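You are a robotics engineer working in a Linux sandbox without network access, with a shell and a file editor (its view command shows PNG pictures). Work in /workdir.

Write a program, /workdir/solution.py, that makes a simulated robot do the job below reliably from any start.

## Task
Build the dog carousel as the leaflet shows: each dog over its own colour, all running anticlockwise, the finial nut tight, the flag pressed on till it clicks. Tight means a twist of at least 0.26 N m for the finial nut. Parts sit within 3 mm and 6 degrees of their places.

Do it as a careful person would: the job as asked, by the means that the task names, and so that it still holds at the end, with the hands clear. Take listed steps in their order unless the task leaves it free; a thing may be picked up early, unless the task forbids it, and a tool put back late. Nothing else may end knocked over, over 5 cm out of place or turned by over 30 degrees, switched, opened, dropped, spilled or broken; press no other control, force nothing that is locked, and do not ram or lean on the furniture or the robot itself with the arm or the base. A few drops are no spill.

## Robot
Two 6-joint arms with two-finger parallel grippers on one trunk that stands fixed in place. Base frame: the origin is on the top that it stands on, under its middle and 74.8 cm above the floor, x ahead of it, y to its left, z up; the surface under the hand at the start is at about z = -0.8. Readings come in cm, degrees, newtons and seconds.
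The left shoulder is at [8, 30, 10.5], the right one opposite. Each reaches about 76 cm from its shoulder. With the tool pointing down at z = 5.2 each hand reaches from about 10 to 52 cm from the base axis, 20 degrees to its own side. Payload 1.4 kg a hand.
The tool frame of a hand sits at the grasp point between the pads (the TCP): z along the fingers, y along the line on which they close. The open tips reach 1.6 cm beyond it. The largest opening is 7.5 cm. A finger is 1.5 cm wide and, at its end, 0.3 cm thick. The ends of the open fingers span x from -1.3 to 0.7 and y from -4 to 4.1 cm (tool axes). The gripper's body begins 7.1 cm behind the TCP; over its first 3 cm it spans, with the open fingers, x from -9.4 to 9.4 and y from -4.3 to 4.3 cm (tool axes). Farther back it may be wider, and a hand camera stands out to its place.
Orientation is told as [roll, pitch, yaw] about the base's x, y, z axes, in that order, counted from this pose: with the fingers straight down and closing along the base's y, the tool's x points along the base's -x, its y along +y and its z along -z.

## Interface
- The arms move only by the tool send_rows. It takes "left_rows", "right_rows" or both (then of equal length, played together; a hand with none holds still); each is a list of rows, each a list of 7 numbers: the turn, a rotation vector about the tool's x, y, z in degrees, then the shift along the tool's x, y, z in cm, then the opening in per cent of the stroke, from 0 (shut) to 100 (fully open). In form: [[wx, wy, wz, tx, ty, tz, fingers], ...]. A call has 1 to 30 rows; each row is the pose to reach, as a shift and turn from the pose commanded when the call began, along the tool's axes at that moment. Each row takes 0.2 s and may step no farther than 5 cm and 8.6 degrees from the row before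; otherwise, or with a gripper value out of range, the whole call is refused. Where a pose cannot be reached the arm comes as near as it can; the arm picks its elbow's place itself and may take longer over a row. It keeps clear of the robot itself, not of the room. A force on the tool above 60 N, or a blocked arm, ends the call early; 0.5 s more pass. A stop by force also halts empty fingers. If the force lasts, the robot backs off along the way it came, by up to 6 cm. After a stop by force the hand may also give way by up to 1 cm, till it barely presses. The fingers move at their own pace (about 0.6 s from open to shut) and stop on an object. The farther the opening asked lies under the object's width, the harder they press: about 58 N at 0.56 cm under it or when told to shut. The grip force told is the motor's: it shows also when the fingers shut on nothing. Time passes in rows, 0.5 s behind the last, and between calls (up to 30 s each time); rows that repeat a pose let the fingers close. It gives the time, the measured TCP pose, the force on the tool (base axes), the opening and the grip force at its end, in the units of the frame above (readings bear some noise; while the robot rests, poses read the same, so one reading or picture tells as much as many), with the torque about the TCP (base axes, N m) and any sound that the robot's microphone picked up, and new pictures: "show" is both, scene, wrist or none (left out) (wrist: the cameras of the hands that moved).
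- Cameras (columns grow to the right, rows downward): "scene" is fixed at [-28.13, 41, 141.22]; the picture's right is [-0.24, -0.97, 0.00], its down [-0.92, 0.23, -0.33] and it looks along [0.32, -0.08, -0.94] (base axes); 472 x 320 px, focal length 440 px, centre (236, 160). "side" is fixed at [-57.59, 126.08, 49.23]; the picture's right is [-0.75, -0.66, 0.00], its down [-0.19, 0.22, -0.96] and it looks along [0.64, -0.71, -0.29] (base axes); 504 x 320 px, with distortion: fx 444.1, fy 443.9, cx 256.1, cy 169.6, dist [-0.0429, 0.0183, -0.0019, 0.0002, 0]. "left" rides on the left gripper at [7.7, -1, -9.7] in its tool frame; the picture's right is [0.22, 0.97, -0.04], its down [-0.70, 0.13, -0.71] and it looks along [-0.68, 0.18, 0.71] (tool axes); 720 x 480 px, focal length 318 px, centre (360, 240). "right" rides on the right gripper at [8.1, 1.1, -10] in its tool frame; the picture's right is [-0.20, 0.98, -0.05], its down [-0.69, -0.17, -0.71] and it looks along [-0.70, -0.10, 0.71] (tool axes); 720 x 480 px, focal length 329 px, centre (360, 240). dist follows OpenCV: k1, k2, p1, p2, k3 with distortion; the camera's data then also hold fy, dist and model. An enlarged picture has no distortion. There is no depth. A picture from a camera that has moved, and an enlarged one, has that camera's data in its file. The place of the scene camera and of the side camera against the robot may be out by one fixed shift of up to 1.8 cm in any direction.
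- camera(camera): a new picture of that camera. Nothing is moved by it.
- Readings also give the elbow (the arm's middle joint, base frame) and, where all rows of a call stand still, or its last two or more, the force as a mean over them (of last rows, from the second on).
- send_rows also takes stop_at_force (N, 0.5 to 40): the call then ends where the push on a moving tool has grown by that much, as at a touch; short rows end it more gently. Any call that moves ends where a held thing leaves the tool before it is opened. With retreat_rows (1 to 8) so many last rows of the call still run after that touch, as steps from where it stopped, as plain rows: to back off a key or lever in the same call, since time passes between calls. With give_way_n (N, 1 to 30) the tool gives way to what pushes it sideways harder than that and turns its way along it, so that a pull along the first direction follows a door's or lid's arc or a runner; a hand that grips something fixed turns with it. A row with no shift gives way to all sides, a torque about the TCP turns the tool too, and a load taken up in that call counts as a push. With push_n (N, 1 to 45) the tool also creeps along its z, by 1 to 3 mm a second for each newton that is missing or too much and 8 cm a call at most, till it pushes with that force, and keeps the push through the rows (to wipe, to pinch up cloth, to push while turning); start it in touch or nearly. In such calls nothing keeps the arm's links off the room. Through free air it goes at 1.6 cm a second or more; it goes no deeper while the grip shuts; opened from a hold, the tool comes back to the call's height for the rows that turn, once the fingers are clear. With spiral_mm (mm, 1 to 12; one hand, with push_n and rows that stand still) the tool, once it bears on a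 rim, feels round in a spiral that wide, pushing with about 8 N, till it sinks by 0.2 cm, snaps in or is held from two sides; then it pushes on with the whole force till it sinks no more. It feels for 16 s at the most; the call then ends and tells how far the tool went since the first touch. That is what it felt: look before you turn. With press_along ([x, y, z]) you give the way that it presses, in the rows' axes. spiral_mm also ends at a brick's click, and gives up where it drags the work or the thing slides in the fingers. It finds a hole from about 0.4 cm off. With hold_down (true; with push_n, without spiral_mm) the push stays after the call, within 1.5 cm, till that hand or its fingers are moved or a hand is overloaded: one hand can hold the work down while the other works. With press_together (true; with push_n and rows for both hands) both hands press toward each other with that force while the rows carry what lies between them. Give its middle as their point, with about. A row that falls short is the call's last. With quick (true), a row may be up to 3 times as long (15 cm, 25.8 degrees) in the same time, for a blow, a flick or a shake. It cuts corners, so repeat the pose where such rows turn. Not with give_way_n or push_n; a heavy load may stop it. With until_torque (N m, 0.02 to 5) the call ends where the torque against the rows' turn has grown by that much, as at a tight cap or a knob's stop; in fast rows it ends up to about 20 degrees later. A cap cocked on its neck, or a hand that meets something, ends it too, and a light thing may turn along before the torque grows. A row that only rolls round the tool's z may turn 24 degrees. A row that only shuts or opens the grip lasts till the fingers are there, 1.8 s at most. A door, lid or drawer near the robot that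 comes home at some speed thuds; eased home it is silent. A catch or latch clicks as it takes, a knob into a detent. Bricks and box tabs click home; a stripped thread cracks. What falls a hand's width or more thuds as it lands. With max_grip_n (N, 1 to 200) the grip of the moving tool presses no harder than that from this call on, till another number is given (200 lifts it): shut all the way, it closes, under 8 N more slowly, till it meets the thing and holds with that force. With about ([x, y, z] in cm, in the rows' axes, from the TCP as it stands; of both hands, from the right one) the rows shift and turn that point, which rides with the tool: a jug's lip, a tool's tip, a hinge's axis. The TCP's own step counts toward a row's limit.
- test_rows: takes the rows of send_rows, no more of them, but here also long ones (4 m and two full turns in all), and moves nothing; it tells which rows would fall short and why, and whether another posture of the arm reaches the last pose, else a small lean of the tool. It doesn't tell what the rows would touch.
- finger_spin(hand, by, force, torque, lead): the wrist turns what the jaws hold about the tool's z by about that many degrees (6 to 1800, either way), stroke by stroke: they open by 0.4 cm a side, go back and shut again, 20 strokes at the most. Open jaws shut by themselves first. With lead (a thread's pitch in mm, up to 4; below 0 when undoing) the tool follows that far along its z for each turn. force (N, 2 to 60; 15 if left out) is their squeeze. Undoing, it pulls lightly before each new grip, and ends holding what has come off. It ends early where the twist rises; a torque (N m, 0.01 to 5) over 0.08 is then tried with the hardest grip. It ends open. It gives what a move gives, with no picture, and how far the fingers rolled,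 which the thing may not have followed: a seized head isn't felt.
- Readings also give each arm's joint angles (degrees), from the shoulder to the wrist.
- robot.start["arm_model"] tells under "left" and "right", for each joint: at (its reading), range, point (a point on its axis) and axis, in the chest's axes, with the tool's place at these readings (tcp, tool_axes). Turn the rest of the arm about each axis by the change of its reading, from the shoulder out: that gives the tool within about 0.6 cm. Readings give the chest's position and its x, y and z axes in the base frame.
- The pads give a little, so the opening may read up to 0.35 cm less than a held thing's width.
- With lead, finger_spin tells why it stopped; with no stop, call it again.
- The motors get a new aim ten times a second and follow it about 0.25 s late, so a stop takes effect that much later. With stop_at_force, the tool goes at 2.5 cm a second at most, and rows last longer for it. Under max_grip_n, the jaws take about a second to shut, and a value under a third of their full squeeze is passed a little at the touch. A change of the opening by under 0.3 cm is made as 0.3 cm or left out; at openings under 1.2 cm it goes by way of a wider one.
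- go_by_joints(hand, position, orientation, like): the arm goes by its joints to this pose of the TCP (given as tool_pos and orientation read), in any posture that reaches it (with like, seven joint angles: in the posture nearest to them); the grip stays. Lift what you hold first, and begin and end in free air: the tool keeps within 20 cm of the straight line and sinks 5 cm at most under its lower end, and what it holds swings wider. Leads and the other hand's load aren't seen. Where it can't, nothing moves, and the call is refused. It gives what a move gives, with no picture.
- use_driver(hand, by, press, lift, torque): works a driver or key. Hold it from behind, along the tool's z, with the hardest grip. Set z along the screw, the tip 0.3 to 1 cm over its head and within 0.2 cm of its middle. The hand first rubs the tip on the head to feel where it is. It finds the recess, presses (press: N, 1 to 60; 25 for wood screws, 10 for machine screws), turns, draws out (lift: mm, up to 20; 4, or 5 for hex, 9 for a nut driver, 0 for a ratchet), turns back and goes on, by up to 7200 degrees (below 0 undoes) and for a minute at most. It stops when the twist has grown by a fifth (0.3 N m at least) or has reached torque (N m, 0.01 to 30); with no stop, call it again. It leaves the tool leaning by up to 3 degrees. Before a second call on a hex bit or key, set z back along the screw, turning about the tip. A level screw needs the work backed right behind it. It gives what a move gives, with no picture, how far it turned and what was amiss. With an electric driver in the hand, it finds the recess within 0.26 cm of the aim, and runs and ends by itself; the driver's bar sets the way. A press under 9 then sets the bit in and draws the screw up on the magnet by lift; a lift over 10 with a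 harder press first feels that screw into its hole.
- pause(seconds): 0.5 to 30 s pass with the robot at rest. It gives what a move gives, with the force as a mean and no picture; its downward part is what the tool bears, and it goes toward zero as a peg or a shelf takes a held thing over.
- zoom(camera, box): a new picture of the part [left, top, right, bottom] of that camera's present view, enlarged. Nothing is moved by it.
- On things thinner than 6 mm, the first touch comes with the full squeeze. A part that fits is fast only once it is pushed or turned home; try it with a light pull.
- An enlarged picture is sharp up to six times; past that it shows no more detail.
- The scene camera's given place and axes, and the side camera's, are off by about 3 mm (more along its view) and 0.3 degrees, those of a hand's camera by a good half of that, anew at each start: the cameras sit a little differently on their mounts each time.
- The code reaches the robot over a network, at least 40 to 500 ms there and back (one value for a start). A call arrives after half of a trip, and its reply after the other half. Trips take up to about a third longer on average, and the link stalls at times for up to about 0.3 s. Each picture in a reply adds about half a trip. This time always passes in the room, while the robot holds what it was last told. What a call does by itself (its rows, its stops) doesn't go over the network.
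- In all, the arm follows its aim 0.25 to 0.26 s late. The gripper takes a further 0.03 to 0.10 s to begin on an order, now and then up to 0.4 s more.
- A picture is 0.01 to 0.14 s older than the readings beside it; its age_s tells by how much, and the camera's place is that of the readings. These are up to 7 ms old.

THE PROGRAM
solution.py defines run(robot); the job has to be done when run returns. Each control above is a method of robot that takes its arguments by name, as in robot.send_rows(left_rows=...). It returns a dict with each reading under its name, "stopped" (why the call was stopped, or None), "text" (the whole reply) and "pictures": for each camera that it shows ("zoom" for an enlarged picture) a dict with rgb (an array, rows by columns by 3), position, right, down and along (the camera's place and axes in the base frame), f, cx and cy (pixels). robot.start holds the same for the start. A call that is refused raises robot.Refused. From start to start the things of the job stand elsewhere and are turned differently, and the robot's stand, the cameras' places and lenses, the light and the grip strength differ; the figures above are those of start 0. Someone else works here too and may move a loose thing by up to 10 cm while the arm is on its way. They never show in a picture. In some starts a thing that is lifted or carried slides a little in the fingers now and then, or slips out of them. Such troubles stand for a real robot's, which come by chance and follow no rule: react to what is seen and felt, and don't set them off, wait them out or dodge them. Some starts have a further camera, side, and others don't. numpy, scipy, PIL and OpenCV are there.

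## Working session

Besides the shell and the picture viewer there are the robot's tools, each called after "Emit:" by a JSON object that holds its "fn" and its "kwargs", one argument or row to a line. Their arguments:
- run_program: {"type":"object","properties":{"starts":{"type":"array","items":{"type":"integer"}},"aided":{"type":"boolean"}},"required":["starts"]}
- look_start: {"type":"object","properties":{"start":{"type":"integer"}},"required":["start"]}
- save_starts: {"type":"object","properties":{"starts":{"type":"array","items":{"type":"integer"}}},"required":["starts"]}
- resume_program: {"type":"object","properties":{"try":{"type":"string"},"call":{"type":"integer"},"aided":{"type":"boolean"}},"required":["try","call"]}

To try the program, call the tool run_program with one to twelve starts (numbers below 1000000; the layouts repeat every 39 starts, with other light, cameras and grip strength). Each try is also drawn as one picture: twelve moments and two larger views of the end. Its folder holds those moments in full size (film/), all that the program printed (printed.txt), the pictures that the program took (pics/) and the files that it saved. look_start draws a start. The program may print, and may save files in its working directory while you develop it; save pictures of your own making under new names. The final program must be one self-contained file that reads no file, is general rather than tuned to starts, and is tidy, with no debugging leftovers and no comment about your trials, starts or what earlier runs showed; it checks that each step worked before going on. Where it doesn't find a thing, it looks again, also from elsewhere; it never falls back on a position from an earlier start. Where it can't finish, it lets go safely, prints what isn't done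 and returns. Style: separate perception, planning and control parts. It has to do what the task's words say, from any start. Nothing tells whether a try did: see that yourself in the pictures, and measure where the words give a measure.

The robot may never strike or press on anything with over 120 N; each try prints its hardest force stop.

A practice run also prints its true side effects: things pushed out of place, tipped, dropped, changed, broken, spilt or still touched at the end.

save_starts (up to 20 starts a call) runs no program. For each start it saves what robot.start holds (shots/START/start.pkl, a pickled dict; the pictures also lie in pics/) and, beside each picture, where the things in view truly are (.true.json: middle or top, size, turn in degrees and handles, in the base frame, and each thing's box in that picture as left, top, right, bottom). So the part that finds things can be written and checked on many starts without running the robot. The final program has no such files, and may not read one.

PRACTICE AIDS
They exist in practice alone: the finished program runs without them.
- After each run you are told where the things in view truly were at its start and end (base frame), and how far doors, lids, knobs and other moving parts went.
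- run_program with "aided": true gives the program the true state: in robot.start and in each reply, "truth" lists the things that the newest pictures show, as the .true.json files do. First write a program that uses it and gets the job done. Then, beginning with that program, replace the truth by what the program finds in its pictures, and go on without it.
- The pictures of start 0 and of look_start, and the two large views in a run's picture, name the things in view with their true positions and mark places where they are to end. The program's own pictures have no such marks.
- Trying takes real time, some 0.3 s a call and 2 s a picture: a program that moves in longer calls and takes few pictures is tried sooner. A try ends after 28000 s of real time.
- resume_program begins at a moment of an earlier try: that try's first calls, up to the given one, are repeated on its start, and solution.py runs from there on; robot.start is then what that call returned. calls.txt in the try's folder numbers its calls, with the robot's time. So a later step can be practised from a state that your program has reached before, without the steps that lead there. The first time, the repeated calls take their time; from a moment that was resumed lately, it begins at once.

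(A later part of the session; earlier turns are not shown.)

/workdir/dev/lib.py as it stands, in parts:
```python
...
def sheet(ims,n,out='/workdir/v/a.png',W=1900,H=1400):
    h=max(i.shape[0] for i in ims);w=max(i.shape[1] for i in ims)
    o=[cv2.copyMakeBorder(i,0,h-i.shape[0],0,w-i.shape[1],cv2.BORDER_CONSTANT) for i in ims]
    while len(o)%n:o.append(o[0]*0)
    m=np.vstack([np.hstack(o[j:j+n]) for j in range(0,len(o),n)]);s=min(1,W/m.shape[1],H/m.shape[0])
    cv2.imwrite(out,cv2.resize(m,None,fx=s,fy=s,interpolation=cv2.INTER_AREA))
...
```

```bash
cd /workdir && cat src/c_fit.py src/d_space.py
```

```text
# ======================================================================================
# Perception: fitting the shapes to pictures
# ======================================================================================

def hue_of(rgb):
    """Hue (degrees), saturation and value of colours."""
    r, g, b = rgb[..., 0], rgb[..., 1], rgb[..., 2]
    value = np.maximum(np.maximum(r, g), b)
    saturation = (value - np.minimum(np.minimum(r, g), b)) / (value + 6.0)
    return np.degrees(np.arctan2(0.866 * (g - b), r - (g + b) / 2)), saturation, value


def ramp(x, zero, one):
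    return np.clip((x - zero) / (one - zero), 0.0, 1.0)


class Palette:
    """How the paints appear to one camera."""

    def __init__(self):
        self.gain = np.ones(3, np.float32)
        self.hue, self.saturation, _ = hue_of(np.array(list(PAINTS.values()), np.float32))

    def likeness(self, paint, hue, saturation, value):
        """How well (0 to 1) colours suit a paint; value is 1 at the picture's usual brightness."""
        if paint == PAINT["stripes"]:
            return np.maximum(*(self.likeness(PAINT[p], hue, saturation, value) for p in ("red", "cream")))
        if paint == PAINT["dark"]:
            return ramp(value, 0.75, 0.35)
        own = self.saturation[paint]
        if paint == PAINT["steel"]:
            return ramp(saturation, 0.35, 0.15) * ramp(value, 0.2, 0.5)
        if own < 0.2:
            return ramp(saturation, own + 0.25, own + 0.1) * ramp(value, 0.45, 0.95)
        width = 14.0 if 10 < self.hue[paint] < 70 else 22.0
        like = np.exp(-(wrap(hue - self.hue[paint]) / width) ** 2) * ramp(value, 0.05, 0.2)
        if paint == PAINT["wood"]:
            like = like * ramp(saturation, own + 0.35, own + 0.2)
        return like * ramp(saturation, 0.5 * own, 0.88 * own)


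class Picture:
    """A picture with its camera. frame is where the camera is believed to be; links tell how that may be off."""

    def __init__(self, data, palette, frame=None, links=(), screen=None):
        self.rgb = np.asarray(data["rgb"], np.float32) * palette.gain
        self.f, self.centre = float(data["f"]), np.array([data["cx"], data["cy"]], float) - 0.5
        self.frame = self.told(data) if frame is None else frame
        self.palette, self.links, self.screen = palette, list(links), screen
        self.size = np.array(self.rgb.shape[1::-1])
        self.level = max(float(np.percentile(self.rgb[::8, ::8].max(-1), 70)), 40.0)

    @staticmethod
    def told(data):
        axes = np.stack([data["right"], data["down"], data["along"]], 1)
        return pose(data["position"], Rotation.from_matrix(axes).as_matrix())

    def now(self):
        return moved(self.frame, self.links)

    def project(self, points):
        local = place(inverse(self.now()), points)
        return self.centre + self.f * local[..., :2] / np.maximum(local[..., 2:], 0.1), local[..., 2]

    def rays(self, pixels):
        flat = (np.asarray(pixels, float) - self.centre) / self.f
        return np.concatenate([flat, np.ones(flat.shape[:-1] + (1,))], -1) @ self.now()[:3, :3].T

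    def on_level(self, pixels, z):
        eye, rays = self.now()[:3, 3], self.rays(pixels)
        return eye + rays * (z - eye[2]) / np.minimum(rays[..., 2:], -1e-3)

    def shows(self, pixels, border=3):
        return ((pixels >= border) & (pixels <= self.size - 1 - border)).all(-1)

    def colours(self, rgb):
        hue, saturation, value = hue_of(rgb)
        return hue, saturation, value / self.level

    def sample(self, pixels):
        pixels = pixels.astype(np.float32)
        return cv2.remap(self.rgb, pixels[..., 0], pixels[..., 1], cv2.INTER_LINEAR, borderMode=cv2.BORDER_REPLICATE)


def screened(eye, points, spheres):
    """Which points are hidden from eye by the spheres (rows of x, y, z, radius)."""
    if spheres is None or not len(points):
        return np.zeros(len(points), bool)
    far = np.linalg.norm(points - eye, axis=1, keepdims=True)
    centres = spheres[:, :3] - eye
    along = (points - eye) / far @ centres.T
    return (((centres ** 2).sum(1) - along ** 2 < spheres[:, 3] ** 2) & (along > 2.5) & (along < far)).any(1)


class Link:
    """An unknown small motion (turn about a pivot, shift, growth) with a Gaussian prior: spread @ N(0, 1)."""

    def __init__(self, pivot, spread):
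        spread = np.asarray(spread, float)
        spread = np.diag(spread) if spread.ndim == 1 else spread
        spread = np.vstack([spread, np.zeros((7 - len(spread), spread.shape[1]))])
        self.pivot, self.spread = np.array(pivot, float), spread[:, np.abs(spread).sum(0) > 0]
        self.state = np.zeros(self.spread.shape[1])

    def value(self):
        return self.spread @ self.state

    def motion(self):
        v = self.value()
        return shifted(turned_about(np.eye(4), self.pivot, v[:3]), v[3:6])

    def effect(self, points):
        """Derivative of the points' places by the state."""
        arm = points - self.pivot - self.value()[3:6]
        return (np.cross(np.radians(self.spread[:3].T), arm[:, None]).transpose(0, 2, 1) + self.spread[3:6]
                + arm[:, :, None] * self.spread[6])


def moved(frame, links):
    for link in reversed(links):
        frame = link.motion() @ frame
    return frame


class Figure:
    """A part as it is expected in pictures. One that is not fitted only hides what lies behind it."""

    def __init__(self, kind, frame, scale, links=(), fitted=True):
        self.kind, self.frame, self.scale, self.links, self.fitted = kind, frame, scale, list(links), fitted
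        self.expected = self.found = 0

    def now(self):
        return moved(self.frame, self.links)

    def size(self):
        return self.scale * (1 + sum(link.value()[6] for link in self.links))

    def support(self):
        """The share of its expected edges that the last fit found."""
        return self.found / max(self.expected, 8)

    def surfaces(self, eye):
        frame, size = self.now(), self.size()
        local = place(inverse(frame), eye) / size
        return [(surface, offset, local - offset, frame, size) for surface, offset in SHAPES[self.kind]]


def cast(figures, eye, rays):
    """Depth, paint and figure index of what each ray meets first."""
    depth, paint, owner = np.full(len(rays), np.inf), np.full(len(rays), NOTHING), np.full(len(rays), -1)
    directions = unit(rays)
    for index, figure in enumerate(figures):
        for surface, offset, local, frame, size in figure.surfaces(eye):
            middle = place(frame, (surface.middle + offset) * size) - eye
            near = np.flatnonzero(middle @ middle - (directions @ middle) ** 2 < (surface.bound * size) ** 2)
            if len(near):
                t, colour = surface.hit(local, rays[near] @ frame[:3, :3] / size)
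                closer = t < depth[near]
                depth[near[closer]], paint[near[closer]], owner[near[closer]] = t[closer], colour[closer], index
    return depth, paint, owner


class Edges:
    """The visible borders between different paints that the figures should show in a picture."""

    def __init__(self, picture, figures):
        self.picture, self.figures = picture, figures
        eye = picture.now()[:3, 3]
        local, tangents, owner = [], [], []
        for index, figure in enumerate(figures):
            for surface, offset, own_eye, frame, _ in figure.surfaces(eye) if figure.fitted else []:
                step = np.clip(6 * norm(own_eye - surface.middle) / picture.f, 0.06 + surface.bound / 100, 0.35)
                points, along = surface.edges(own_eye, step)
                local.append(points + offset)
                tangents.append(along @ frame[:3, :3].T)
                owner.append(np.full(len(points), index))
        self.local, self.owner, tangents = np.vstack(local), np.concatenate(owner), np.vstack(tangents)
        points = self.points()
        pixels, depth = picture.project(points)
        keep = np.flatnonzero(picture.shows(pixels) & (depth > 2))
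        keep = keep[~screened(eye, points[keep], picture.screen)]
        along = unit(picture.project(points[keep] + 0.01 * tangents[keep])[0] - pixels[keep])
        normal = along[:, ::-1] * [1, -1]
        apart = np.maximum(1.3, 0.03 * picture.f / depth[keep])[:, None]
        (d0, p0, o0), (d1, p1, o1) = (cast(figures, eye, picture.rays(pixels[keep] + s * apart * normal)) for s in (-1, 1))
        front = np.maximum(*(cast(figures, eye, picture.rays(pixels[keep] + s * apart * normal))[0] for s in (-0.4, 0.4)))
        good = (p0 != p1) & (front > depth[keep] - 0.05) & ((o0 == self.owner[keep]) | (o1 == self.owner[keep]))
        self.local, self.owner = self.local[keep[good]], self.owner[keep[good]]
        self.normal, self.paints = normal[good], np.stack([p0, p1], 1)[good]

    def points(self):
        out = np.zeros_like(self.local)
        for index in np.unique(self.owner):
            figure = self.figures[index]
            out[self.owner == index] = place(figure.now(), self.local[self.owner == index] * figure.size())
        return out

    def linearised(self, links):
        """Pixels of the edge points, their depths, and the pixels' derivatives by all states."""
        points = self.points()
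        pixels, depth = self.picture.project(points)
        blocks = []
        for link in links:
            sign = np.array([link in f.links for f in self.figures], float)[self.owner] - (link in self.picture.links)
            blocks.append(link.effect(points) * sign[:, None, None])
        motion = self.picture.now()[:3, :3].T @ np.concatenate(blocks, 2)
        lean = (pixels - self.picture.centre)[:, :, None]
        return pixels, depth, (self.picture.f * motion[:, :2] - lean * motion[:, 2:]) / depth[:, None, None]

    def contrast(self, candidates, blur):
        """For sets of edge pixels, how well the paints on both sides of the edges suit the picture."""
        shrink = max(1.0, blur / 1.5)
        small = cv2.resize(self.picture.rgb, None, fx=1 / shrink, fy=1 / shrink, interpolation=cv2.INTER_AREA)
        colours = self.picture.colours(small)
        maps = np.zeros((len(PAINT) + 1,) + small.shape[:2], np.float32)
        for paint in np.unique(self.paints[self.paints != NOTHING]):
            like = self.picture.palette.likeness(paint, *colours).astype(np.float32)
            maps[paint] = cv2.GaussianBlur(like, (0, 0), 0.7 * blur / shrink)
        pick, pixels = candidates
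        total = 0.0
        for sign in (-1, 1):
            at = ((pixels + sign * blur * self.normal[pick] + 0.5) / shrink).astype(int)
            x, y = np.clip(at[..., 0], 0, small.shape[1] - 1), np.clip(at[..., 1], 0, small.shape[0] - 1)
            total = total + sign * (maps[self.paints[pick, 1], y, x] - maps[self.paints[pick, 0], y, x])
        return total.mean(-1)

    def search(self, pixels, reach):
        """Offset along its normal, and strength (0 to 1), of the best border near each edge pixel."""
        span = int(reach) + 4
        offsets = np.arange(-span, span + 1)
        line = pixels[:, None] + offsets[:, None] * self.normal[:, None]
        side = (self.normal[:, ::-1] * [1, -1])[:, None]
        rgb = sum(self.picture.sample(line + k * side) for k in (-1.5, 0, 1.5)) / 3
        smooth = ndimage.gaussian_filter1d(rgb, 0.7, axis=1)
        change = smooth[:, 4:-2] - smooth[:, 2:-4]
        change = change - 0.5 * change.mean(-1, keepdims=True)
        slope = np.linalg.norm(change, axis=-1)
        colours = self.picture.colours(smooth)
        like = np.zeros((2,) + rgb.shape[:2])
        for k, paint in itertools.product((0, 1), np.unique(self.paints[self.paints != NOTHING])):
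            rows = self.paints[:, k] == paint
            like[k, rows] = self.picture.palette.likeness(paint, *(c[rows] for c in colours))
        before = np.where(self.paints[:, :1] == NOTHING, 1 - 0.6 * like[1], like[0])[:, :-6]
        after = np.where(self.paints[:, 1:] == NOTHING, 1 - 0.6 * like[0], like[1])[:, 6:]
        strength = slope ** 2 / (slope ** 2 + (0.05 * self.picture.level) ** 2) * np.sqrt(before * after + 0.003)
        peak = (slope[:, 1:-1] >= slope[:, :-2]) & (slope[:, 1:-1] >= slope[:, 2:])
        score = strength[:, 1:-1] * peak * slope[:, 1:-1] ** 0.3 * np.exp(-0.7 * (offsets[4:-4] / reach) ** 2)
        rows, best = np.arange(len(pixels)), score.argmax(1) + 1
        left, top, right = (slope[rows, best + k] for k in (-1, 0, 1))
        fraction = np.clip(0.5 * (right - left) / np.maximum(2 * top - left - right, 1e-6), -0.5, 0.5)
        return offsets[best + 3] + fraction, strength[rows, best] * peak[rows, best - 1]


class Fit:
    """Moves links until the figures' edges lie on those in the pictures."""

    def __init__(self, pictures, figures):
        self.pictures, self.figures = pictures, figures
        self.links = list({id(k): k for item in pictures + figures for k in item.links}.values())
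        self.cuts = np.cumsum([len(link.state) for link in self.links])
        self.information = np.zeros((self.cuts[-1],) * 2)

    def state(self):
        return np.concatenate([link.state for link in self.links])

    def set_state(self, state):
        for link, part in zip(self.links, np.split(state, self.cuts[:-1])):
            link.state = part.copy()

    def edges(self):
        return [e for e in (Edges(p, self.figures) for p in self.pictures) if len(e.owner) >= 4]

    def explore(self, rounds=5, count=1200, widest=1.0):
        """Random search within the priors, from coarse to fine, for where the colours agree."""
        random = np.random.default_rng(0)
        root = widest * np.eye(self.cuts[-1])
        for _ in range(rounds):
            state, views = self.state(), self.edges()
            steps = np.vstack([0 * state, random.normal(size=(count, len(state))) @ root.T])
            score, scatter = -0.002 * ((state + steps) ** 2).sum(1), 0.0
            for edges in views:
                pixels, _, slope = edges.linearised(self.links)
                pick = random.permutation(len(pixels))[:200]
                shifts = (slope[pick] @ steps.T).transpose(2, 0, 1)
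                scatter = max(scatter, shifts.std())
                blur = float(np.clip(0.3 * shifts.std(), 1.5, max(0.25 * pixels.std(0).max(), 1.5)))
                score = score + edges.contrast((pick, pixels[pick] + shifts), blur) / len(views)
            best = steps[np.argsort(-score)[:30]]
            self.set_state(state + best[0])
            if scatter < 3.0:
                break
            away = best - best[0]
            root = np.linalg.cholesky(0.5 * away.T @ away / len(best) + 0.02 * root @ root.T)
        return self

    def refine(self, reaches=(8, 5, 3, 2.5)):
        """Robust least squares on the distances to the borders found near the expected edges."""
        for reach in reaches:
            views, start = self.edges(), self.state()
            for figure in self.figures:
                figure.expected = figure.found = 0
            if not views:
                break
            rows, misses, weights, slack, noise = [], [], [], [], []
            for edges in views:
                pixels, depth, slope = edges.linearised(self.links)
                fine = np.hypot(1.0, 0.015 * edges.picture.f / depth)
                miss, strength = edges.search(pixels, reach * float(np.median(fine)))
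                rows.append((edges.normal[:, :, None] * slope).sum(1))
                misses.append(miss)
                weights.append(strength)
                slack.append(fine)
                noise.append(0.35 * fine * max(1.0, math.sqrt(strength.sum() / 40)))
            rows, miss, strength, slack, noise = (np.concatenate(x) for x in (rows, misses, weights, slack, noise))
            step = 0 * start
            for width in np.geomspace(0.8 * reach, max(0.2 * reach, 0.6), 6):
                left = (miss - rows @ step) / slack
                weight = strength / (1 + (left / width) ** 2) ** 2 / noise ** 2
                self.information = rows.T @ (weight[:, None] * rows)
                step = np.linalg.solve(self.information + np.eye(len(start)), rows.T @ (weight * miss) - start)
            self.set_state(start + step)
            agree = (np.abs(miss - rows @ step) < 1.3 * slack) & (strength > 0.2)
            owner = np.concatenate([edges.owner for edges in views])
            for index, figure in enumerate(self.figures):
                figure.expected, figure.found = int((owner == index).sum()), int(agree[owner == index].sum())
        return self


# ======================================================================================
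# Planning: free space
# ======================================================================================

STROKE = 7.5
FINGER_END = 1.6
POINTING_DOWN = np.diag([-1.0, 1.0, -1.0])


class Block:
    """An obstacle: a box with half sizes, or a cylinder about its z axis."""

    def __init__(self, frame, half, cylinder=False):
        self.frame, self.half = frame, np.asarray(half, float)
        self.corner = self.half[0] if cylinder else 0.0
        self.extent = np.abs(frame[:3, :3]) @ self.half

    @classmethod
    def post(cls, frame, radius, bottom, top):
        return cls(frame @ pose([0, 0, (bottom + top) / 2]), [radius, radius, (top - bottom) / 2], True)

    def distance(self, points):
        p = np.abs((points - self.frame[:3, 3]) @ self.frame[:3, :3]) - self.half
        x, y, z = p[..., 0] + self.corner, p[..., 1] + self.corner, p[..., 2]
        flat = np.hypot(np.maximum(x, 0), np.maximum(y, 0)) + np.minimum(np.maximum(x, y), 0) - self.corner
        return np.hypot(np.maximum(flat, 0), np.maximum(z, 0)) + np.minimum(np.maximum(flat, z), 0)


def finger_section(z):
    """Back edge, front edge (tool x) and thickness of a finger at a place along the tool's z."""
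    back = np.interp(z, [-5.8, -4.6, -4.2, -3.3, FINGER_END], [-9.1, -9.1, -7.2, -5.2, -0.75])
    front = np.interp(z, [-5.8, FINGER_END], [0.9, 0.5])
    thickness = np.interp(z, [-5.0, -4.0, -2.0, 0.0, FINGER_END], [2.9, 2.1, 1.1, 0.5, 0.28])
    return back, front, thickness


def hand_spheres(camera):
    """Rows of x, y, z, radius and side (which finger it rides on) that fill the hand."""
    rows = []
    z = FINGER_END - 0.15
    while z > -5.0:
        back, front, thickness = finger_section(z)
        radius = thickness / 2
        step = max(0.5, 1.3 * radius)
        for x in np.linspace(back + radius, front - radius, int((front - back - thickness) / step) + 2):
            rows += [[x, side * radius, z, radius, side] for side in (-1, 1)]
        z -= step
    rows += [[x, side * 2.1, -5.3, 0.8, side] for x in np.linspace(-8.4, 0.2, 7) for side in (-1, 1)]
    rows += [[x, y, -6.7, 1.15, 0] for x in np.linspace(-8.4, -0.2, 6) for y in np.linspace(-3.2, 3.2, 5)]
    rows += [[-4.4, 0, z, 3.0, 0] for z in (-9.5, -12, -14.5, -17)] + [[-7.8, 0, -8.8, 1.8, 0]]
    eye = np.asarray(camera) + 0.8 * unit(camera)
    rows += [[*p, 0.55, 0] for p in np.linspace([-1.2, 0, -11.3], eye, 10)[:-1]] + [[*eye, 1.7, 0]]
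    return np.array(rows, float)


class Body:
    """Spheres that cover one arm, grown a little with their distance from the tool point."""

    def __init__(self, kinematics, camera):
        self.kinematics = kinematics
        self.hand = hand_spheres(camera)
        self.hand[:, 3] += 0.03 * np.maximum(np.linalg.norm(self.hand[:, :3], axis=1) - 2.0, 0.0)

    def spheres(self, joints, width, load=None):
        """Centres (poses x spheres x 3) and radii; load holds rows of x, y, z, radius in the tool."""
        tools, points = self.kinematics.chain(joints)
        local = self.hand[:, :4].copy()
        local[:, 1] += self.hand[:, 4] * width / 2
        if load is not None:
            local = np.vstack([local, load])
        centres = [local[:, :3] @ tools[:, :3, :3].transpose(0, 2, 1) + tools[:, None, :3, 3]]
        shoulder, elbow, wrist, middle = points.transpose(1, 0, 2)
        motor = np.cross(unit(middle - wrist), unit(np.cross(UP, shoulder - self.kinematics.base)))
        links = [(middle + 5.5 * motor, 4.2), (wrist, 4.8), ((wrist + middle) / 2, 4.5), (elbow, 6.0)]
        links += [(elbow + s * (wrist - elbow), 4.0) for s in (0.2, 0.35, 0.5, 0.65, 0.8)]
        links += [(shoulder + s * (elbow - shoulder), 4.2) for s in (0.4, 0.6, 0.8)]
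        centres.append(np.stack([c for c, _ in links], 1))
        return np.concatenate(centres, 1), np.concatenate([local[:, 3], [r for _, r in links]])


class Space:
    """Clearances and paths of one arm, with a given opening and load, among obstacles."""

    def __init__(self, body, blocks, floor, width, load=None):
        self.body, self.blocks, self.floor, self.width, self.load = body, blocks, floor, width, load
        self.kinematics = body.kinematics

    def clearance(self, joints, cap=4.0):
        joints = np.atleast_2d(joints)
        centres, radii = self.body.spheres(joints, self.width, self.load)
        least = np.minimum((centres[..., 2] - radii).min(1) - self.floor, cap)
        low, high = (centres - radii[:, None]).min(1), (centres + radii[:, None]).max(1)
        for block in self.blocks:
            middle = block.frame[:3, 3]
            apart = np.maximum(low - middle, middle - high) - block.extent
            near = np.flatnonzero(apart.max(1) < np.maximum(least, 0.0))
            if len(near):
                least[near] = np.minimum(least[near], (block.distance(centres[near]) - radii).min(1))
        return np.minimum(least, self._from_upper_arm(joints, centres[:, :-12], radii[:-12]))

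    def _from_upper_arm(self, joints, centres, radii):
        points = self.kinematics.chain(joints)[1]
        offset, along = centres - points[:, :1], unit(points[:, 1:2] - points[:, :1])
        reach = np.clip((offset * along).sum(-1, keepdims=True), 0.0, self.kinematics.UPPER)
        return (np.linalg.norm(offset - reach * along, axis=-1) - radii).min(1) - 4.5

    def tool_clearance(self, tools, cap=4.0):
        """Clearance of tool poses; poses out of reach get a large negative value."""
        joints, margin = self.kinematics.solve(tools)
        out = np.full(len(joints), -9.0)
        if (margin > 0).any():
            out[margin > 0] = self.clearance(joints[margin > 0], cap)
        return out

    def path(self, start, goal, wanted=2.0, tries=600):
        """Joint waypoints from start to goal, or None. Near its ends it may be as tight as they are."""
        ends = np.array([start, goal])
        tight = np.minimum(self.clearance(ends) - 0.15, wanted)

        def free(a, b):
            steps = np.linspace(a, b, int(np.abs(b - a).max() / 1.5) + 2)
            away = np.abs(steps[:, None] - ends).max(-1)
            need = np.minimum((tight + 0.12 * np.maximum(away - 3.0, 0.0)).min(1), wanted)
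            return bool((self.clearance(steps, wanted + 0.1) >= need).all())

        if free(start, goal):
            return [start, goal]
        for lift in (10, 20, 35, 50):
            for first, second in ((1, 1), (0, 1), (1, 0)):
                route = [start, self._raised(start, lift * first), self._raised(goal, lift * second), goal]
                if all(free(a, b) for a, b in zip(route, route[1:])):
                    return self._shortened(route, free)
        route = self._grown(start, goal, free, tries)
        return self._shortened(route, free) if route else None

    def _raised(self, joints, lift):
        limits = self.kinematics.limits
        return np.clip(joints + lift * np.array([0, -0.7, 0.0, 0.3, 0, 0]), limits[:, 0] + 1, limits[:, 1] - 1)

    def _grown(self, start, goal, free, tries):
        random = np.random.default_rng(0)
        low = np.minimum(np.minimum(start, goal), [min(start[0], goal[0]) - 25, -50, 40, -10, 45, -100])
        high = np.maximum(np.maximum(start, goal), [max(start[0], goal[0]) + 25, 30, 140, 86, 135, 100])
        low, high = np.maximum(low, self.kinematics.limits[:, 0]), np.minimum(high, self.kinematics.limits[:, 1])
        trees = [[[start]], [[goal]]]
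        for attempt in range(tries):
            own, other = trees[attempt % 2], trees[1 - attempt % 2]
            target = random.uniform(low, high)
            branch = min(own, key=lambda b: norm(b[-1] - target))
            step = target - branch[-1]
            new = branch[-1] + step * min(1.0, random.uniform(8, 50) / norm(step))
            if not free(branch[-1], new):
                continue
            own.append(branch + [new])
            mate = min(other, key=lambda b: norm(b[-1] - new))
            if free(new, mate[-1]):
                route = own[-1] + mate[::-1]
                return route[::-1] if attempt % 2 else route
        return None

    @staticmethod
    def _shortened(route, free):
        out, at = [route[0]], 0
        while at < len(route) - 1:
            at = next(k for k in range(len(route) - 1, at, -1) if k == at + 1 or free(route[at], route[k]))
            out.append(route[at])
        return out
```

```bash
cd /workdir && cat exp/base.py exp/e3.py dev/lib.py dev/cat.py
```

```text
import pickle,time
DOWN=np.diag([-1,1,-1.])
LOG=[]
def strip(r):
    return {k:v for k,v in r.items() if k not in('scene','left','right','side','zoom')}
class XArm:
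    def __init__(s,robot,h):
        s.r=robot;s.h=h;s.K=Kinematics(MODEL[h]);s.last=robot.start;s.cmd=s.meas();s.open=100
    def meas(s):
        return pose(s.last[s.h+'_tool_pos'],Rotation.from_euler('xyz',s.last[s.h+'_orientation'],degrees=True).as_matrix()@DOWN)
    def note(s,tag,r):
        s.last=r;LOG.append(dict(tag=tag,hand=s.h,cmd=s.cmd.copy(),r=strip(r),wall=time.time()))
        if r['stopped']:print(tag,'STOP',r['stopped'])
        return r
    def jump(s,T,tag='jump'):
        r=s.r.go_by_joints(hand=s.h,position=T[:3,3].tolist(),orientation=Rotation.from_matrix(T[:3,:3]@DOWN).as_euler('xyz',degrees=True).tolist())
        s.cmd=T.copy();return s.note(tag,r)
    def rows(s,Ts,tag='rows',**kw):
        for i in range(0,len(Ts),30):
            rows=[]
            for T in Ts[i:i+30]:
                D=inverse(s.cmd)@T;rows.append([*turn_vector(D[:3,:3]).tolist(),*D[:3,3].tolist(),s.open])
            r=s.r.send_rows(**{s.h+'_rows':rows},**kw);s.cmd=T.copy();s.note(tag,r)
        return r
    def line(s,T,tag='line',step=3,**kw):
        d,a=gap(s.cmd,T);n=int(max(d/step,a/7,0))+1
        return s.rows([blend(s.cmd,T,(i+1)/n) for i in range(n)],tag,**kw)
    def jline(s,T,tag='jline'):
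        a,b=s.K.joints(s.cmd),s.K.joints(T);n=1
        while True:
            Ts=[s.cmd]+list(s.K.chain(a+np.linspace(0,1,n+1)[1:,None]*(b-a))[0])
            if all(gap(p,q)[0]<4 and gap(p,q)[1]<8 for p,q in zip(Ts,Ts[1:])):break
            n+=1
        return s.rows(Ts[1:],tag)
def leanpose(K,p,lean,roll=0,side=0):
    b=bearing(np.array(p)-K.base)
    return pose(p,turn([0,0,b])@turn([0,-lean,0])@turn([side,0,0])@DOWN@turn([0,0,roll]))
def proj(c,P):
    d=np.asarray(P,float)-c['position'];return np.stack([c['cx']+c['f']*(d@c['right'])/(d@c['along']),c['cy']+c['f']*(d@c['down'])/(d@c['along'])],-1)
def zoomat(robot,name,cam,P,rad,tag='zoom'):
    u=proj(cam,P);h=rad*cam['f']/((np.asarray(P)-cam['position'])@cam['along']);H,W=cam['rgb'].shape[:2]
    h=min(max(h,H/12),H/2);w=h*W/H
    u=np.clip(u,[w,h],[W-w,H-h])
    r=robot.zoom(camera=name,box=[float(v) for v in(u[0]-w,u[1]-h,u[0]+w,u[1]+h)])
    LOG.append(dict(tag=tag,hand=name,r=strip(r),wall=time.time()));return r['pictures']['zoom']
def shot(robot,name,tag='shot'):
    r=robot.camera(camera=name);LOG.append(dict(tag=tag,hand=name,r=strip(r),wall=time.time()));return r['pictures'][name]
_rg=[[-148.0, 173.0], [-88.0, 118.0], [0.0, 0.0], [2.0, 175.0], [-88.0, 88.0], [2.0, 178.0], [-118.0, 118.0]]
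MODEL={'left':dict(point=[[6,30,0]],axis=[[0,0,-1]],range=_rg),'right':dict(point=[[6,-30,0]],axis=[[0,0,1]],range=_rg)}
def run(robot):
    t=time.time()
    try: main(robot)
    finally:
        pickle.dump(LOG,open('log.pkl','wb'));print('wall',time.time()-t)
def truth_blocks(truth,skip=()):
    B=[Block.post(pose([0,0,0]),6,-1,6),Block.post(pose([0,0,0]),3,0,100)]
    for s in(-1,1):
        B+=[Block(pose([6,30*s,0]),[4.5,10.5,1.5]),Block.post(pose([6,30*s,0]),5.5,0,14)]
    B.append(Block(pose([28,-30,22]),[25,9,20]))
    for i,t in enumerate(truth):
        if i in skip: continue
        c=t['centre'];z0,z1=t['foot_top_z'];F=pose([c[0],c[1],0])
        if 'deck' in t['name']: B+=[Block.post(F,t['size'][0]/2,z0,z0+2.2),Block.post(F,.45,z0,z1)]
        elif 'pole' in t['name']: B+=[Block.post(F,.6,z0,z1),Block.post(F,2.8,z0,z0+2)]
        else: B.append(Block.post(F,t['size'][0]/2,z0,z1))
    return B
def cam_in_tool(A):
    c=A.r.start['pictures'][A.h];T=pose(A.r.start[A.h+'_tool_pos'],Rotation.from_euler('xyz',A.r.start[A.h+'_orientation'],degrees=True).as_matrix()@DOWN)
    return inverse(T)@pose(c['position'],np.stack([c['right'],c['down'],c['along']],1))
def travel(A,S,T):
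    p=S.path(A.K.joints(A.cmd),A.K.joints(T))
    if p is None: print('no path');return False
    for q in p[1:]: A.jline(A.K.forward(q),'travel')
    return True
def lookpose(A,S,C,target,eye,rng,spread=1.0,n=3000,need=2):
    e=np.array(eye,float)+rng.normal(size=(n,3))*spread;v=unit(np.array(target)-e)
    a=unit(np.cross(v,rng.normal(size=(n,3))));W=np.stack([a,np.cross(v,a),v],-1)
    w=unit(np.stack([rng.uniform(-.5,.5,n),rng.uniform(-.4,-.25,n),np.ones(n)],1));b=unit(np.cross([0,1.,0],w));L=np.stack([b,np.cross(w,b),w],-1)
    T=np.tile(np.eye(4),(n,1,1));T[:,:3,:3]=W@L.transpose(0,2,1);T[:,:3,3]=e;T=T@inverse(C)
    q,m=A.K.solve(T);ok=np.flatnonzero(m>4)
    if not len(ok):return None
    cl=S.clearance(q[ok]);ok=ok[cl>need]
    if not len(ok):return None
    cost=np.linalg.norm(e[ok]-eye,axis=1)+0.02*np.abs(q[ok,4]-90)+0.005*np.abs(q[ok,5])
    return T[ok[np.argmin(cost)]]
def main(robot):
    A=XArm(robot,'left');K=A.K;tr=robot.start['truth'];C=cam_in_tool(A);rng=np.random.default_rng(1)
    B=truth_blocks(tr)+[Block(pose([68,0,10]),[15,60,20]),Block.post(pose([42.5,-1,0]),2,-1,2)]
    S=Space(Body(K,C[:3,3]),B,-0.9,7.5)
    dq=np.array([-.42,.36,-.56,4.02,-2.23,5.97]);db=np.array([1,.94,-.5])
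    toread=lambda T:K.forward(K.joints(shifted(T,-db))-dq)
    cur=[leanpose(K,[38,32,20],25)];A.jump(toread(cur[0]))
    def look(t,e,rads,spread=.7):
        T=lookpose(A,S,C,t,np.array(t)+e,rng,spread,need=1.,n=20000)
        if T is None: T=lookpose(A,S,C,t,np.array(t)+e,rng,2,need=1.,n=20000)
        if T is None: print('no look',t);return
        p=S.path(K.joints(cur[0]),K.joints(T),1.2)
        if p is None: print('no path',t);return
        for q in p[1:]:A.jline(toread(K.forward(q)),'travel')
        cur[0]=T
        c=dict(shot(robot,'left','look'));W=shifted(K.forward(K.joints(A.meas())+dq),db)@C
        c.update(position=W[:3,3],right=W[:3,0],down=W[:3,1],along=W[:3,2])
        for dz,r in rads: zoomat(robot,'left',c,np.array(t)+[0,0,dz],r,'close')
    look([13.5,4.4,.6],[-9,5,9],[(0,3)])
    look([13.5,4.4,.6],[0,3,15],[(0,3)])
    look([9.4,10.2,-.4],[4,6,13],[(0,3.5)])
    look([19.7,-5.4,.6],[0,12,6],[(0,3)])
    look([31.5,4.7,1],[-14,2,8],[(0,7)])
    look([31.5,4.7,17.3],[-9,8,1],[(0,2)])
    look([31.5,4.7,17.3],[-7,6,8],[(0,2)])
    look([42.5,-1,.5],[-1,12,6],[(0,3)])
    look([42.6,25.2,1.6],[-12,9,6],[(0,6.5)])
    look([32.6,-16.2,2],[-6,5,14],[(0,3)])
    look([21.4,38.2,3.9],[6,-13,6],[(0,7)])
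    look([25.8,21.1,5.5],[6,11,2],[(-2,3.5),(4,3)])
    look([22.1,21.7,5.5],[-3,12,2],[(-2,3.5),(4,3)])
    look([15.5,27,0],[-8,3,9],[(0,3.5)])
import glob,sys,os,json
for _f in sorted(glob.glob('/workdir/src/*.py')): exec(compile(open(_f).read(),_f,'exec'))
exec(open('/workdir/exp/base.py').read().replace('def run(','def xrun('))
np.set_printoptions(precision=2,suppress=True,linewidth=200)
def kind_of(n):
    for k in('deck','foot','column','ceiling','roof','pole','nut','flag')+DOGS:
        if k in n.split(): return k
def truth_figs(tr,kinds=None):
    s=(tr[0]['size'][0]+tr[0]['size'][2])/(15+19.3)
    return [Figure(kind_of(t['name']),pose([*t['centre'][:2],t['foot_top_z'][0]])@spin(t['yaw']),s,fitted=kinds is None or kind_of(t['name']) in kinds) for t in tr]
def reading(r,h='left'):
    return pose(r[h+'_tool_pos'],Rotation.from_euler('xyz',r[h+'_orientation'],degrees=True).as_matrix()@DOWN)
def draw(p,figs,k=1,text=''):
    im=np.clip(p.rgb[...,::-1]*150/p.level,0,255).astype(np.uint8);im=cv2.resize(im,None,fx=k,fy=k,interpolation=cv2.INTER_CUBIC)
    e=Edges(p,figs)
    if len(e.owner):
        u=p.project(e.points())[0];m,st=e.search(u,4)
        for a,b,c in zip(u,m,st):
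            cv2.circle(im,tuple(np.round(((a+.5)*k-.5)*16).astype(int)),16,(0,255,0) if abs(b)<1.5 and c>.2 else (0,0,255) if c>.2 else (255,0,255),-1,cv2.LINE_AA,4)
    cv2.putText(im,text,(4,16),0,.55,(0,255,255),1)
    return im
def sheet(ims,n,out='/workdir/v/a.png',W=1900,H=1400):
    h=max(i.shape[0] for i in ims);w=max(i.shape[1] for i in ims)
    o=[cv2.copyMakeBorder(i,0,h-i.shape[0],0,w-i.shape[1],cv2.BORDER_CONSTANT) for i in ims]
    while len(o)%n:o.append(o[0]*0)
    m=np.vstack([np.hstack(o[j:j+n]) for j in range(0,len(o),n)]);s=min(1,W/m.shape[1],H/m.shape[0])
    cv2.imwrite(out,cv2.resize(m,None,fx=s,fy=s,interpolation=cv2.INTER_AREA))
def rect(ps,F,s,xr,zr,S,y=0,g=.5):
    xx,zz=np.meshgrid(np.arange(xr[0],xr[1],1/S),np.arange(zr[1],zr[0],-1/S))
    im=np.zeros(xx.shape+(3,),np.uint8)
    for p in ps:
        u=p.project(place(F,np.stack([xx,0*xx+y,zz],-1)*s))[0];m=p.shows(u,0)
        im[m]=np.clip(255*(p.sample(u)[...,::-1]/255)**.75,0,255)[m]
    for x in np.arange(np.ceil(xr[0]/g)*g,xr[1],g):
        for z in np.arange(np.ceil(zr[0]/g)*g,zr[1],g):
            cv2.circle(im,(int(round((x-xr[0])*S)),int(round((zr[1]-z)*S))),2 if x%1==0 and z%1==0 else 1,(255,255,0),-1)
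            if x==0 and z%1==0: cv2.putText(im,f'{z:g}',(0,int((zr[1]-z)*S)+4),0,.45,(0,0,0),1)
        if x%1==0: cv2.putText(im,f'{x:g}',(int((x-xr[0])*S)-6,12),0,.45,(0,0,0),1)
    return im
import sys,cv2,numpy as np
out,n=sys.argv[1],int(sys.argv[2])
ims=[cv2.imread(f) for f in sys.argv[3:]]
h=max(i.shape[0] for i in ims);w=max(i.shape[1] for i in ims)
o=[]
for f,i in zip(sys.argv[3:],ims):
    c=np.zeros((h,w,3),np.uint8);c[:i.shape[0],:i.shape[1]]=i
    cv2.putText(c,f.split('/')[-1][:-4],(4,14),0,0.5,(0,255,255),1);o.append(c)
while len(o)%n:o.append(o[0]*0)
m=np.vstack([np.hstack(o[j:j+n]) for j in range(0,len(o),n)])
s=min(1,1900/m.shape[1],1500/m.shape[0])
if s<1:m=cv2.resize(m,None,fx=s,fy=s,interpolation=cv2.INTER_AREA)
cv2.imwrite(out,m)
```

View /workdir/runs/010_start2/film.png

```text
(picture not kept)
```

```bash
cd /workdir && ls runs/*/ | head -80; ls runs/003_start2/pics runs/005_start2/pics | head -60; ls shots/2 shots/2/pics; cat shots/2/pics/*scene.true.json | head -60; cat dev/t8.py dev/t9.py dev/t6.py dev/t5.py
```

```text
runs/003_start2/:
calls.txt
film
film.png
pics
printed.txt
solution.py

runs/004_start2/:
pics

runs/005_start2/:
calls.txt
film
film.png
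leaf.pkl
pics
printed.txt
solution.py

runs/006_start2/:
calls.txt
film
film.png
log.pkl
pics
printed.txt
solution.py

runs/006_start31/:
calls.txt
film
film.png
log.pkl
pics
printed.txt
solution.py

runs/007_start2/:
calls.txt
film
film.png
log.pkl
pics
printed.txt
solution.py

runs/008_start2/:
calls.txt
film
film.png
log.pkl
pics
printed.txt
solution.py

runs/009_start2/:
calls.txt
film
film.png
log.pkl
pics
printed.txt
solution.py

runs/010_start2/:
calls.txt
film
film.png
log.pkl
pics
printed.txt
solution.py
runs/003_start2/pics:
000_left.json
000_left.png
000_right.json
000_right.png
000_scene.json
000_scene.png
000_side.json
000_side.png
001_zoom.json
001_zoom.png
002_zoom.json
002_zoom.png
003_zoom.json
003_zoom.png
004_zoom.json
004_zoom.png
005_zoom.json
005_zoom.png
006_zoom.json
006_zoom.png
007_zoom.json
007_zoom.png
008_zoom.json
008_zoom.png
009_zoom.json
009_zoom.png
010_zoom.json
010_zoom.png

runs/005_start2/pics:
000_left.json
000_left.png
000_right.json
000_right.png
000_scene.json
000_scene.png
000_side.json
000_side.png
001_zoom.json
001_zoom.png
002_zoom.json
002_zoom.png
003_zoom.json
003_zoom.png
004_zoom.json
004_zoom.png
005_zoom.json
005_zoom.png
006_zoom.json
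006_zoom.png
007_zoom.json
007_zoom.png
008_zoom.json
008_zoom.png
009_zoom.json
009_zoom.png
010_zoom.json
010_zoom.png
011_zoom.json
shots/2:
pics
start.pkl

shots/2/pics:
000_left.json
000_left.png
000_left.true.json
000_right.json
000_right.png
000_right.true.json
000_scene.json
000_scene.png
000_scene.true.json
000_side.json
000_side.png
000_side.true.json
{"time_s": 0.0, "things": [{"name": "carousel deck", "centre": [31.5, 4.7, 8.7], "size": [14.8, 14.8, 19.1], "yaw": 96.0, "tilt": 0, "foot_top_z": [-0.9, 18.2], "box": [222, 150, 284, 212]}, {"name": "column foot", "centre": [9.4, 10.2, -0.4], "size": [4.9, 4.9, 1.0], "yaw": 53.0, "tilt": 0, "foot_top_z": [-0.9, 0.1], "box": [155, 214, 177, 236]}, {"name": "carousel column", "centre": [21.4, 38.2, 3.9], "size": [3.4, 3.4, 9.5], "yaw": -102.0, "tilt": 0, "foot_top_z": [-0.9, 8.6], "box": [123, 89, 142, 117]}, {"name": "carousel ceiling", "centre": [32.6, -16.2, 0.7], "size": [14.9, 14.9, 3.2], "yaw": -75.0, "tilt": 0, "foot_top_z": [-0.9, 2.3], "box": [284, 212, 350, 279]}, {"name": "striped carousel roof", "centre": [42.6, 25.2, 1.6], "size": [13.8, 13.8, 4.9], "yaw": -79.0, "tilt": 0, "foot_top_z": [-0.9, 4.0], "box": [205, 73, 258, 121]}, {"name": "carousel pole", "centre": [22.1, 21.7, 5.5], "size": [1.2, 1.2, 11.7], "yaw": 140.0, "tilt": 0, "foot_top_z": [-0.4, 11.3], "box": [169, 138, 178, 155]}, {"name": "red card dog", "centre": [19.7, -5.4, 0.6], "size": [4.8, 1.2, 3.0], "yaw": 1.0, "tilt": 0, "foot_top_z": [-0.9, 2.1], "box": [234, 237, 254, 255]}, {"name": "carousel pole", "centre": [21.5, 18.0, 5.5], "size": [1.2, 1.2, 11.7], "yaw": -18.0, "tilt": 0, "foot_top_z": [-0.4, 11.3], "box": [177, 152, 186, 168]}, {"name": "orange card dog", "centre": [29.2, 24.9, 0.6], "size": [4.8, 1.2, 3.0], "yaw": 129.0, "tilt":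 0, "foot_top_z": [-0.9, 2.1], "box": [181, 121, 201, 132]}, {"name": "carousel pole", "centre": [20.8, 14.3, 5.5], "size": [1.2, 1.2, 11.7], "yaw": -163.0, "tilt": 0, "foot_top_z": [-0.4, 11.3], "box": [186, 166, 194, 181]}, {"name": "yellow card dog", "centre": [13.5, 4.4, 0.6], "size": [4.8, 1.2, 3.0], "yaw": 61.0, "tilt": 0, "foot_top_z": [-0.9, 2.1], "box": [190, 220, 199, 242]}, {"name": "carousel pole", "centre": [25.8, 21.1, 5.5], "size": [1.2, 1.2, 11.7], "yaw": -177.0, "tilt": 0, "foot_top_z": [-0.4, 11.3], "box": [184, 129, 192, 147]}, {"name": "green card dog", "centre": [46.1, -6.5, 0.6], "size": [4.8, 1.2, 3.0], "yaw": 165.0, "tilt": 0, "foot_top_z": [-0.9, 2.1], "box": [320, 168, 340, 182]}, {"name": "carousel pole", "centre": [25.2, 17.4, 5.5], "size": [1.2, 1.2, 11.7], "yaw": -66.0, "tilt": 0, "foot_top_z": [-0.4, 11.3], "box": [192, 143, 200, 160]}, {"name": "blue card dog", "centre": [20.4, -16.0, 0.6], "size": [4.8, 1.2, 3.0], "yaw": 107.0, "tilt": 0, "foot_top_z": [-0.9, 2.1], "box": [267, 272, 289, 289]}, {"name": "carousel pole", "centre": [24.5, 13.7, 5.5], "size": [1.2, 1.2, 11.7], "yaw": 118.0, "tilt": 0, "foot_top_z": [-0.4, 11.3], "box": [201, 157, 208, 173]}]}exec(open('dev/lib.py').read())
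L=pickle.load(open('runs/010_start2/log.pkl','rb'));L9=pickle.load(open('runs/009_start2/log.pkl','rb'))
tr=json.load(open('shots/2/pics/000_scene.true.json'))['things']
pal=Palette();pal.gain=np.float32([1,1.07,1.17]);K=Kinematics(MODEL['left'])
dq=np.array([-.42,.36,-.56,4.02,-2.23,5.97]);db=np.array([1,.94,-.5]);V=[]
for e in L+L9:
    if 'cmd' in e: T=reading(e['r']);W=shifted(K.forward(K.joints(T)+dq),db)
    if e['tag']=='look': V.append((T,W,[e['r']['pictures']['left']]))
    if e['tag']=='close': V[-1][2].append(e['r']['pictures']['zoom'])
out=[];ims=[]
for i,(T,W,ds) in enumerate(V):
    figs=truth_figs(tr);figs[0].frame=figs[0].frame@spin(-90)
    lk=Link(W[:3,3],[1,1,1,.4,.4,.4]);ps=[Picture(d,pal,W@inverse(T)@Picture.told(d),[lk]) for d in ds]
    F=Fit(ps[:1],figs).explore().refine((12,8,5,3,2.5))
    print(i,np.round(K.joints(T)),lk.value()[:6],' '.join(f'{f.kind[:3]}{f.found}/{f.expected}' for f in figs if f.expected>20 and f.kind!='pole'))
    out.append((ps[0].now(),ds));ims.append(draw(ps[0],figs,text=str(i)))
pickle.dump(out,open('dev/close.pkl','wb'));sheet(ims[:13]+ims[-3:],4)
exec(open('dev/lib.py').read())
V=pickle.load(open('dev/close.pkl','rb'));tr=json.load(open('shots/2/pics/000_scene.true.json'))['things']
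pal=Palette();pal.gain=np.float32([1,1.07,1.17]);figs=truth_figs(tr);s=figs[0].scale
P=lambda i:[Picture(d,pal,V[i][0]) for d in V[i][1]]
def face(F,i): return pose(F[:3,3])@spin(bearing(V[i][0][:3,3]-F[:3,3])+90)
def fitone(kind,F,idx,sp):
    f=Figure(kind,F,s,[Link(F[:3,3],sp)]);Fit([P(i)[-1] for i in idx],[f]).explore().refine((15,8,5,3,3));print(kind,f.links[0].value(),f.found,f.expected);return f.now()
dog=fitone('red',figs[6].frame,[3],[0,0,1,.3,.2,0])
nut=fitone('nut',pose([42.5,-1,-.9]),[7],[0,0,0,1,1,0])
a=rect(P(3),dog,s,(-2.8,2.8),(-.3,3.3),170,.6)
b=rect(P(7),face(nut,7),s,(-1.8,1.8),(-.8,3),160)
c=rect(P(5),face(figs[0].frame,5),s,(-1,1),(16,19.8),160)
row1=np.hstack([x[:608] for x in(a,b,c)])
r=[rect(P(i),face(figs[k].frame,i),s,(-1.1,1.1),(0.5,12.2),66) for i,k in((11,11),(11,13),(11,15),(11,5),(11,7),(12,5),(12,7),(12,9),(12,11))]
r.append(rect(P(10),face(figs[2].frame,10),s,(-2.5,2.5),(-1,10.7),66))
row2=np.hstack([x[:770] for x in r])
sheet([row1,row2],1)
exec(open('dev/lib.py').read())
out,C=pickle.load(open('dev/cal2.pkl','rb'));K=Kinematics(MODEL['left']);print(len(out))
def model(x,T,use):
    x=x*use
    return pose(x[15:18],turn(x[12:15]))@K.forward(K.joints(T)+x[:6])@pose(x[9:12],turn(x[6:9]))
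def res(x,use,show=False):
    R=[x/np.array([5]*6+[3,3,3,1,1,1]*2)]
    for T,v,I in out:
        M=model(x,T,use);d=np.r_[turn_vector(M[:3,:3]@T[:3,:3].T),M[:3,3]-T[:3,3]]-v
        if show:print(np.round(K.joints(T)),d)
        Cv=np.linalg.inv(I)+np.diag([.1]*3+[.05]*3)**2
        R.append(np.linalg.solve(np.linalg.cholesky(Cv),d))
    return np.concatenate(R)
for name,use in dict(j=[1]*6+[0]*12,jt=[1]*6+[0]*3+[1]*3+[0]*6,jT=[1]*12+[0]*6,jtb=[1]*6+[0]*3+[1]*3+[0]*3+[1]*3,all=[1]*18).items():
    r=optimize.least_squares(res,np.zeros(18),args=(np.array(use),));print(name,round(2*r.cost),r.x)
res(r.x,np.array(use),True)
exec(open('dev/lib.py').read())
L=pickle.load(open('runs/007_start2/log.pkl','rb'))
tr=json.load(open('shots/2/pics/000_scene.true.json'))['things']
pal=Palette();pal.gain=np.float32([1,1.07,1.17]);ims=[];out=[];K=Kinematics(MODEL['left'])
for e in L:
    if 'cmd' in e: T=reading(e['r'])
    if e['tag']=='calpic':
        figs=truth_figs(tr,('deck','ceiling','roof','column','foot'));figs[0].frame=figs[0].frame@spin(-90)
        lk=Link(T[:3,3],[10,10,10,3,3,3]);p=Picture(e['r']['pictures']['left'],pal,links=[lk])
        lk.state=np.array([-.05,.55,.45,-.1,.4,-.2])
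        C=inverse(T)@p.frame
        F=Fit([p],figs).explore(widest=.2).refine((12,8,5,3,2.5))
        if figs[0].found>150 and figs[0].support()>.6: out.append((T,lk.value()[:6],F.information/np.outer(lk.spread.diagonal(),lk.spread.diagonal())))
pickle.dump((out,C),open('dev/cal2.pkl','wb'))
H=hand_spheres(C[:3,3])[:-10];im=draw(p,figs);u,d=p.project(place(lk.motion()@T,H[:,:3]))
for a,b,r in zip(u,d,H[:,3]):
    if b>1: cv2.circle(im,tuple(a.astype(int)),int(r*p.f/b),(255,255,0),1)
cv2.imwrite('v/a.png',im)
```

```bash
cd /workdir && cat dev/leaf.py; ls v; python3 - <<'E'
import pickle,cv2,numpy as np
exec(open('dev/lib.py').read())
V=pickle.load(open('dev/close.pkl','rb'))
ims=[]
for i in (0,2,4,5,7,8,9,10,11,24,25,15):
    im=np.ascontiguousarray(np.asarray(V[i][1][-1]['rgb'])[...,::-1]).astype(np.uint8);cv2.putText(im,str(i),(5,20),0,.7,(0,255,255),2);ims.append(im)
sheet(ims,4)
E
python3 dev/cat.py v/b.png 4 runs/005_start2/pics/0*_zoom.png
```

```text
import pickle,cv2,numpy as np
o=pickle.load(open('runs/005_start2/leaf.pkl','rb'))
big=np.zeros((320*6+400,472*6+400,3),np.uint8)
for p in o:
    x=int(round(236*6-p['cx']));y=int(round(160*6-p['cy']))
    print(p['f'],x,y)
    x=max(x,0);y=max(y,0)
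    big[y:y+320,x:x+472]=p['rgb'][...,::-1]
src=np.float32([[290,-28],[472,87],[383,183],[256,68]])*6
H=cv2.getPerspectiveTransform(src,np.float32([[0,0],[1800,0],[1800,1400],[0,1400]]))
cv2.imwrite('v/a.png',cv2.warpPerspective(big,H,(1800,1400),flags=cv2.INTER_CUBIC))
a.png
m0.png
m1.png
m2.png
m3.png
```

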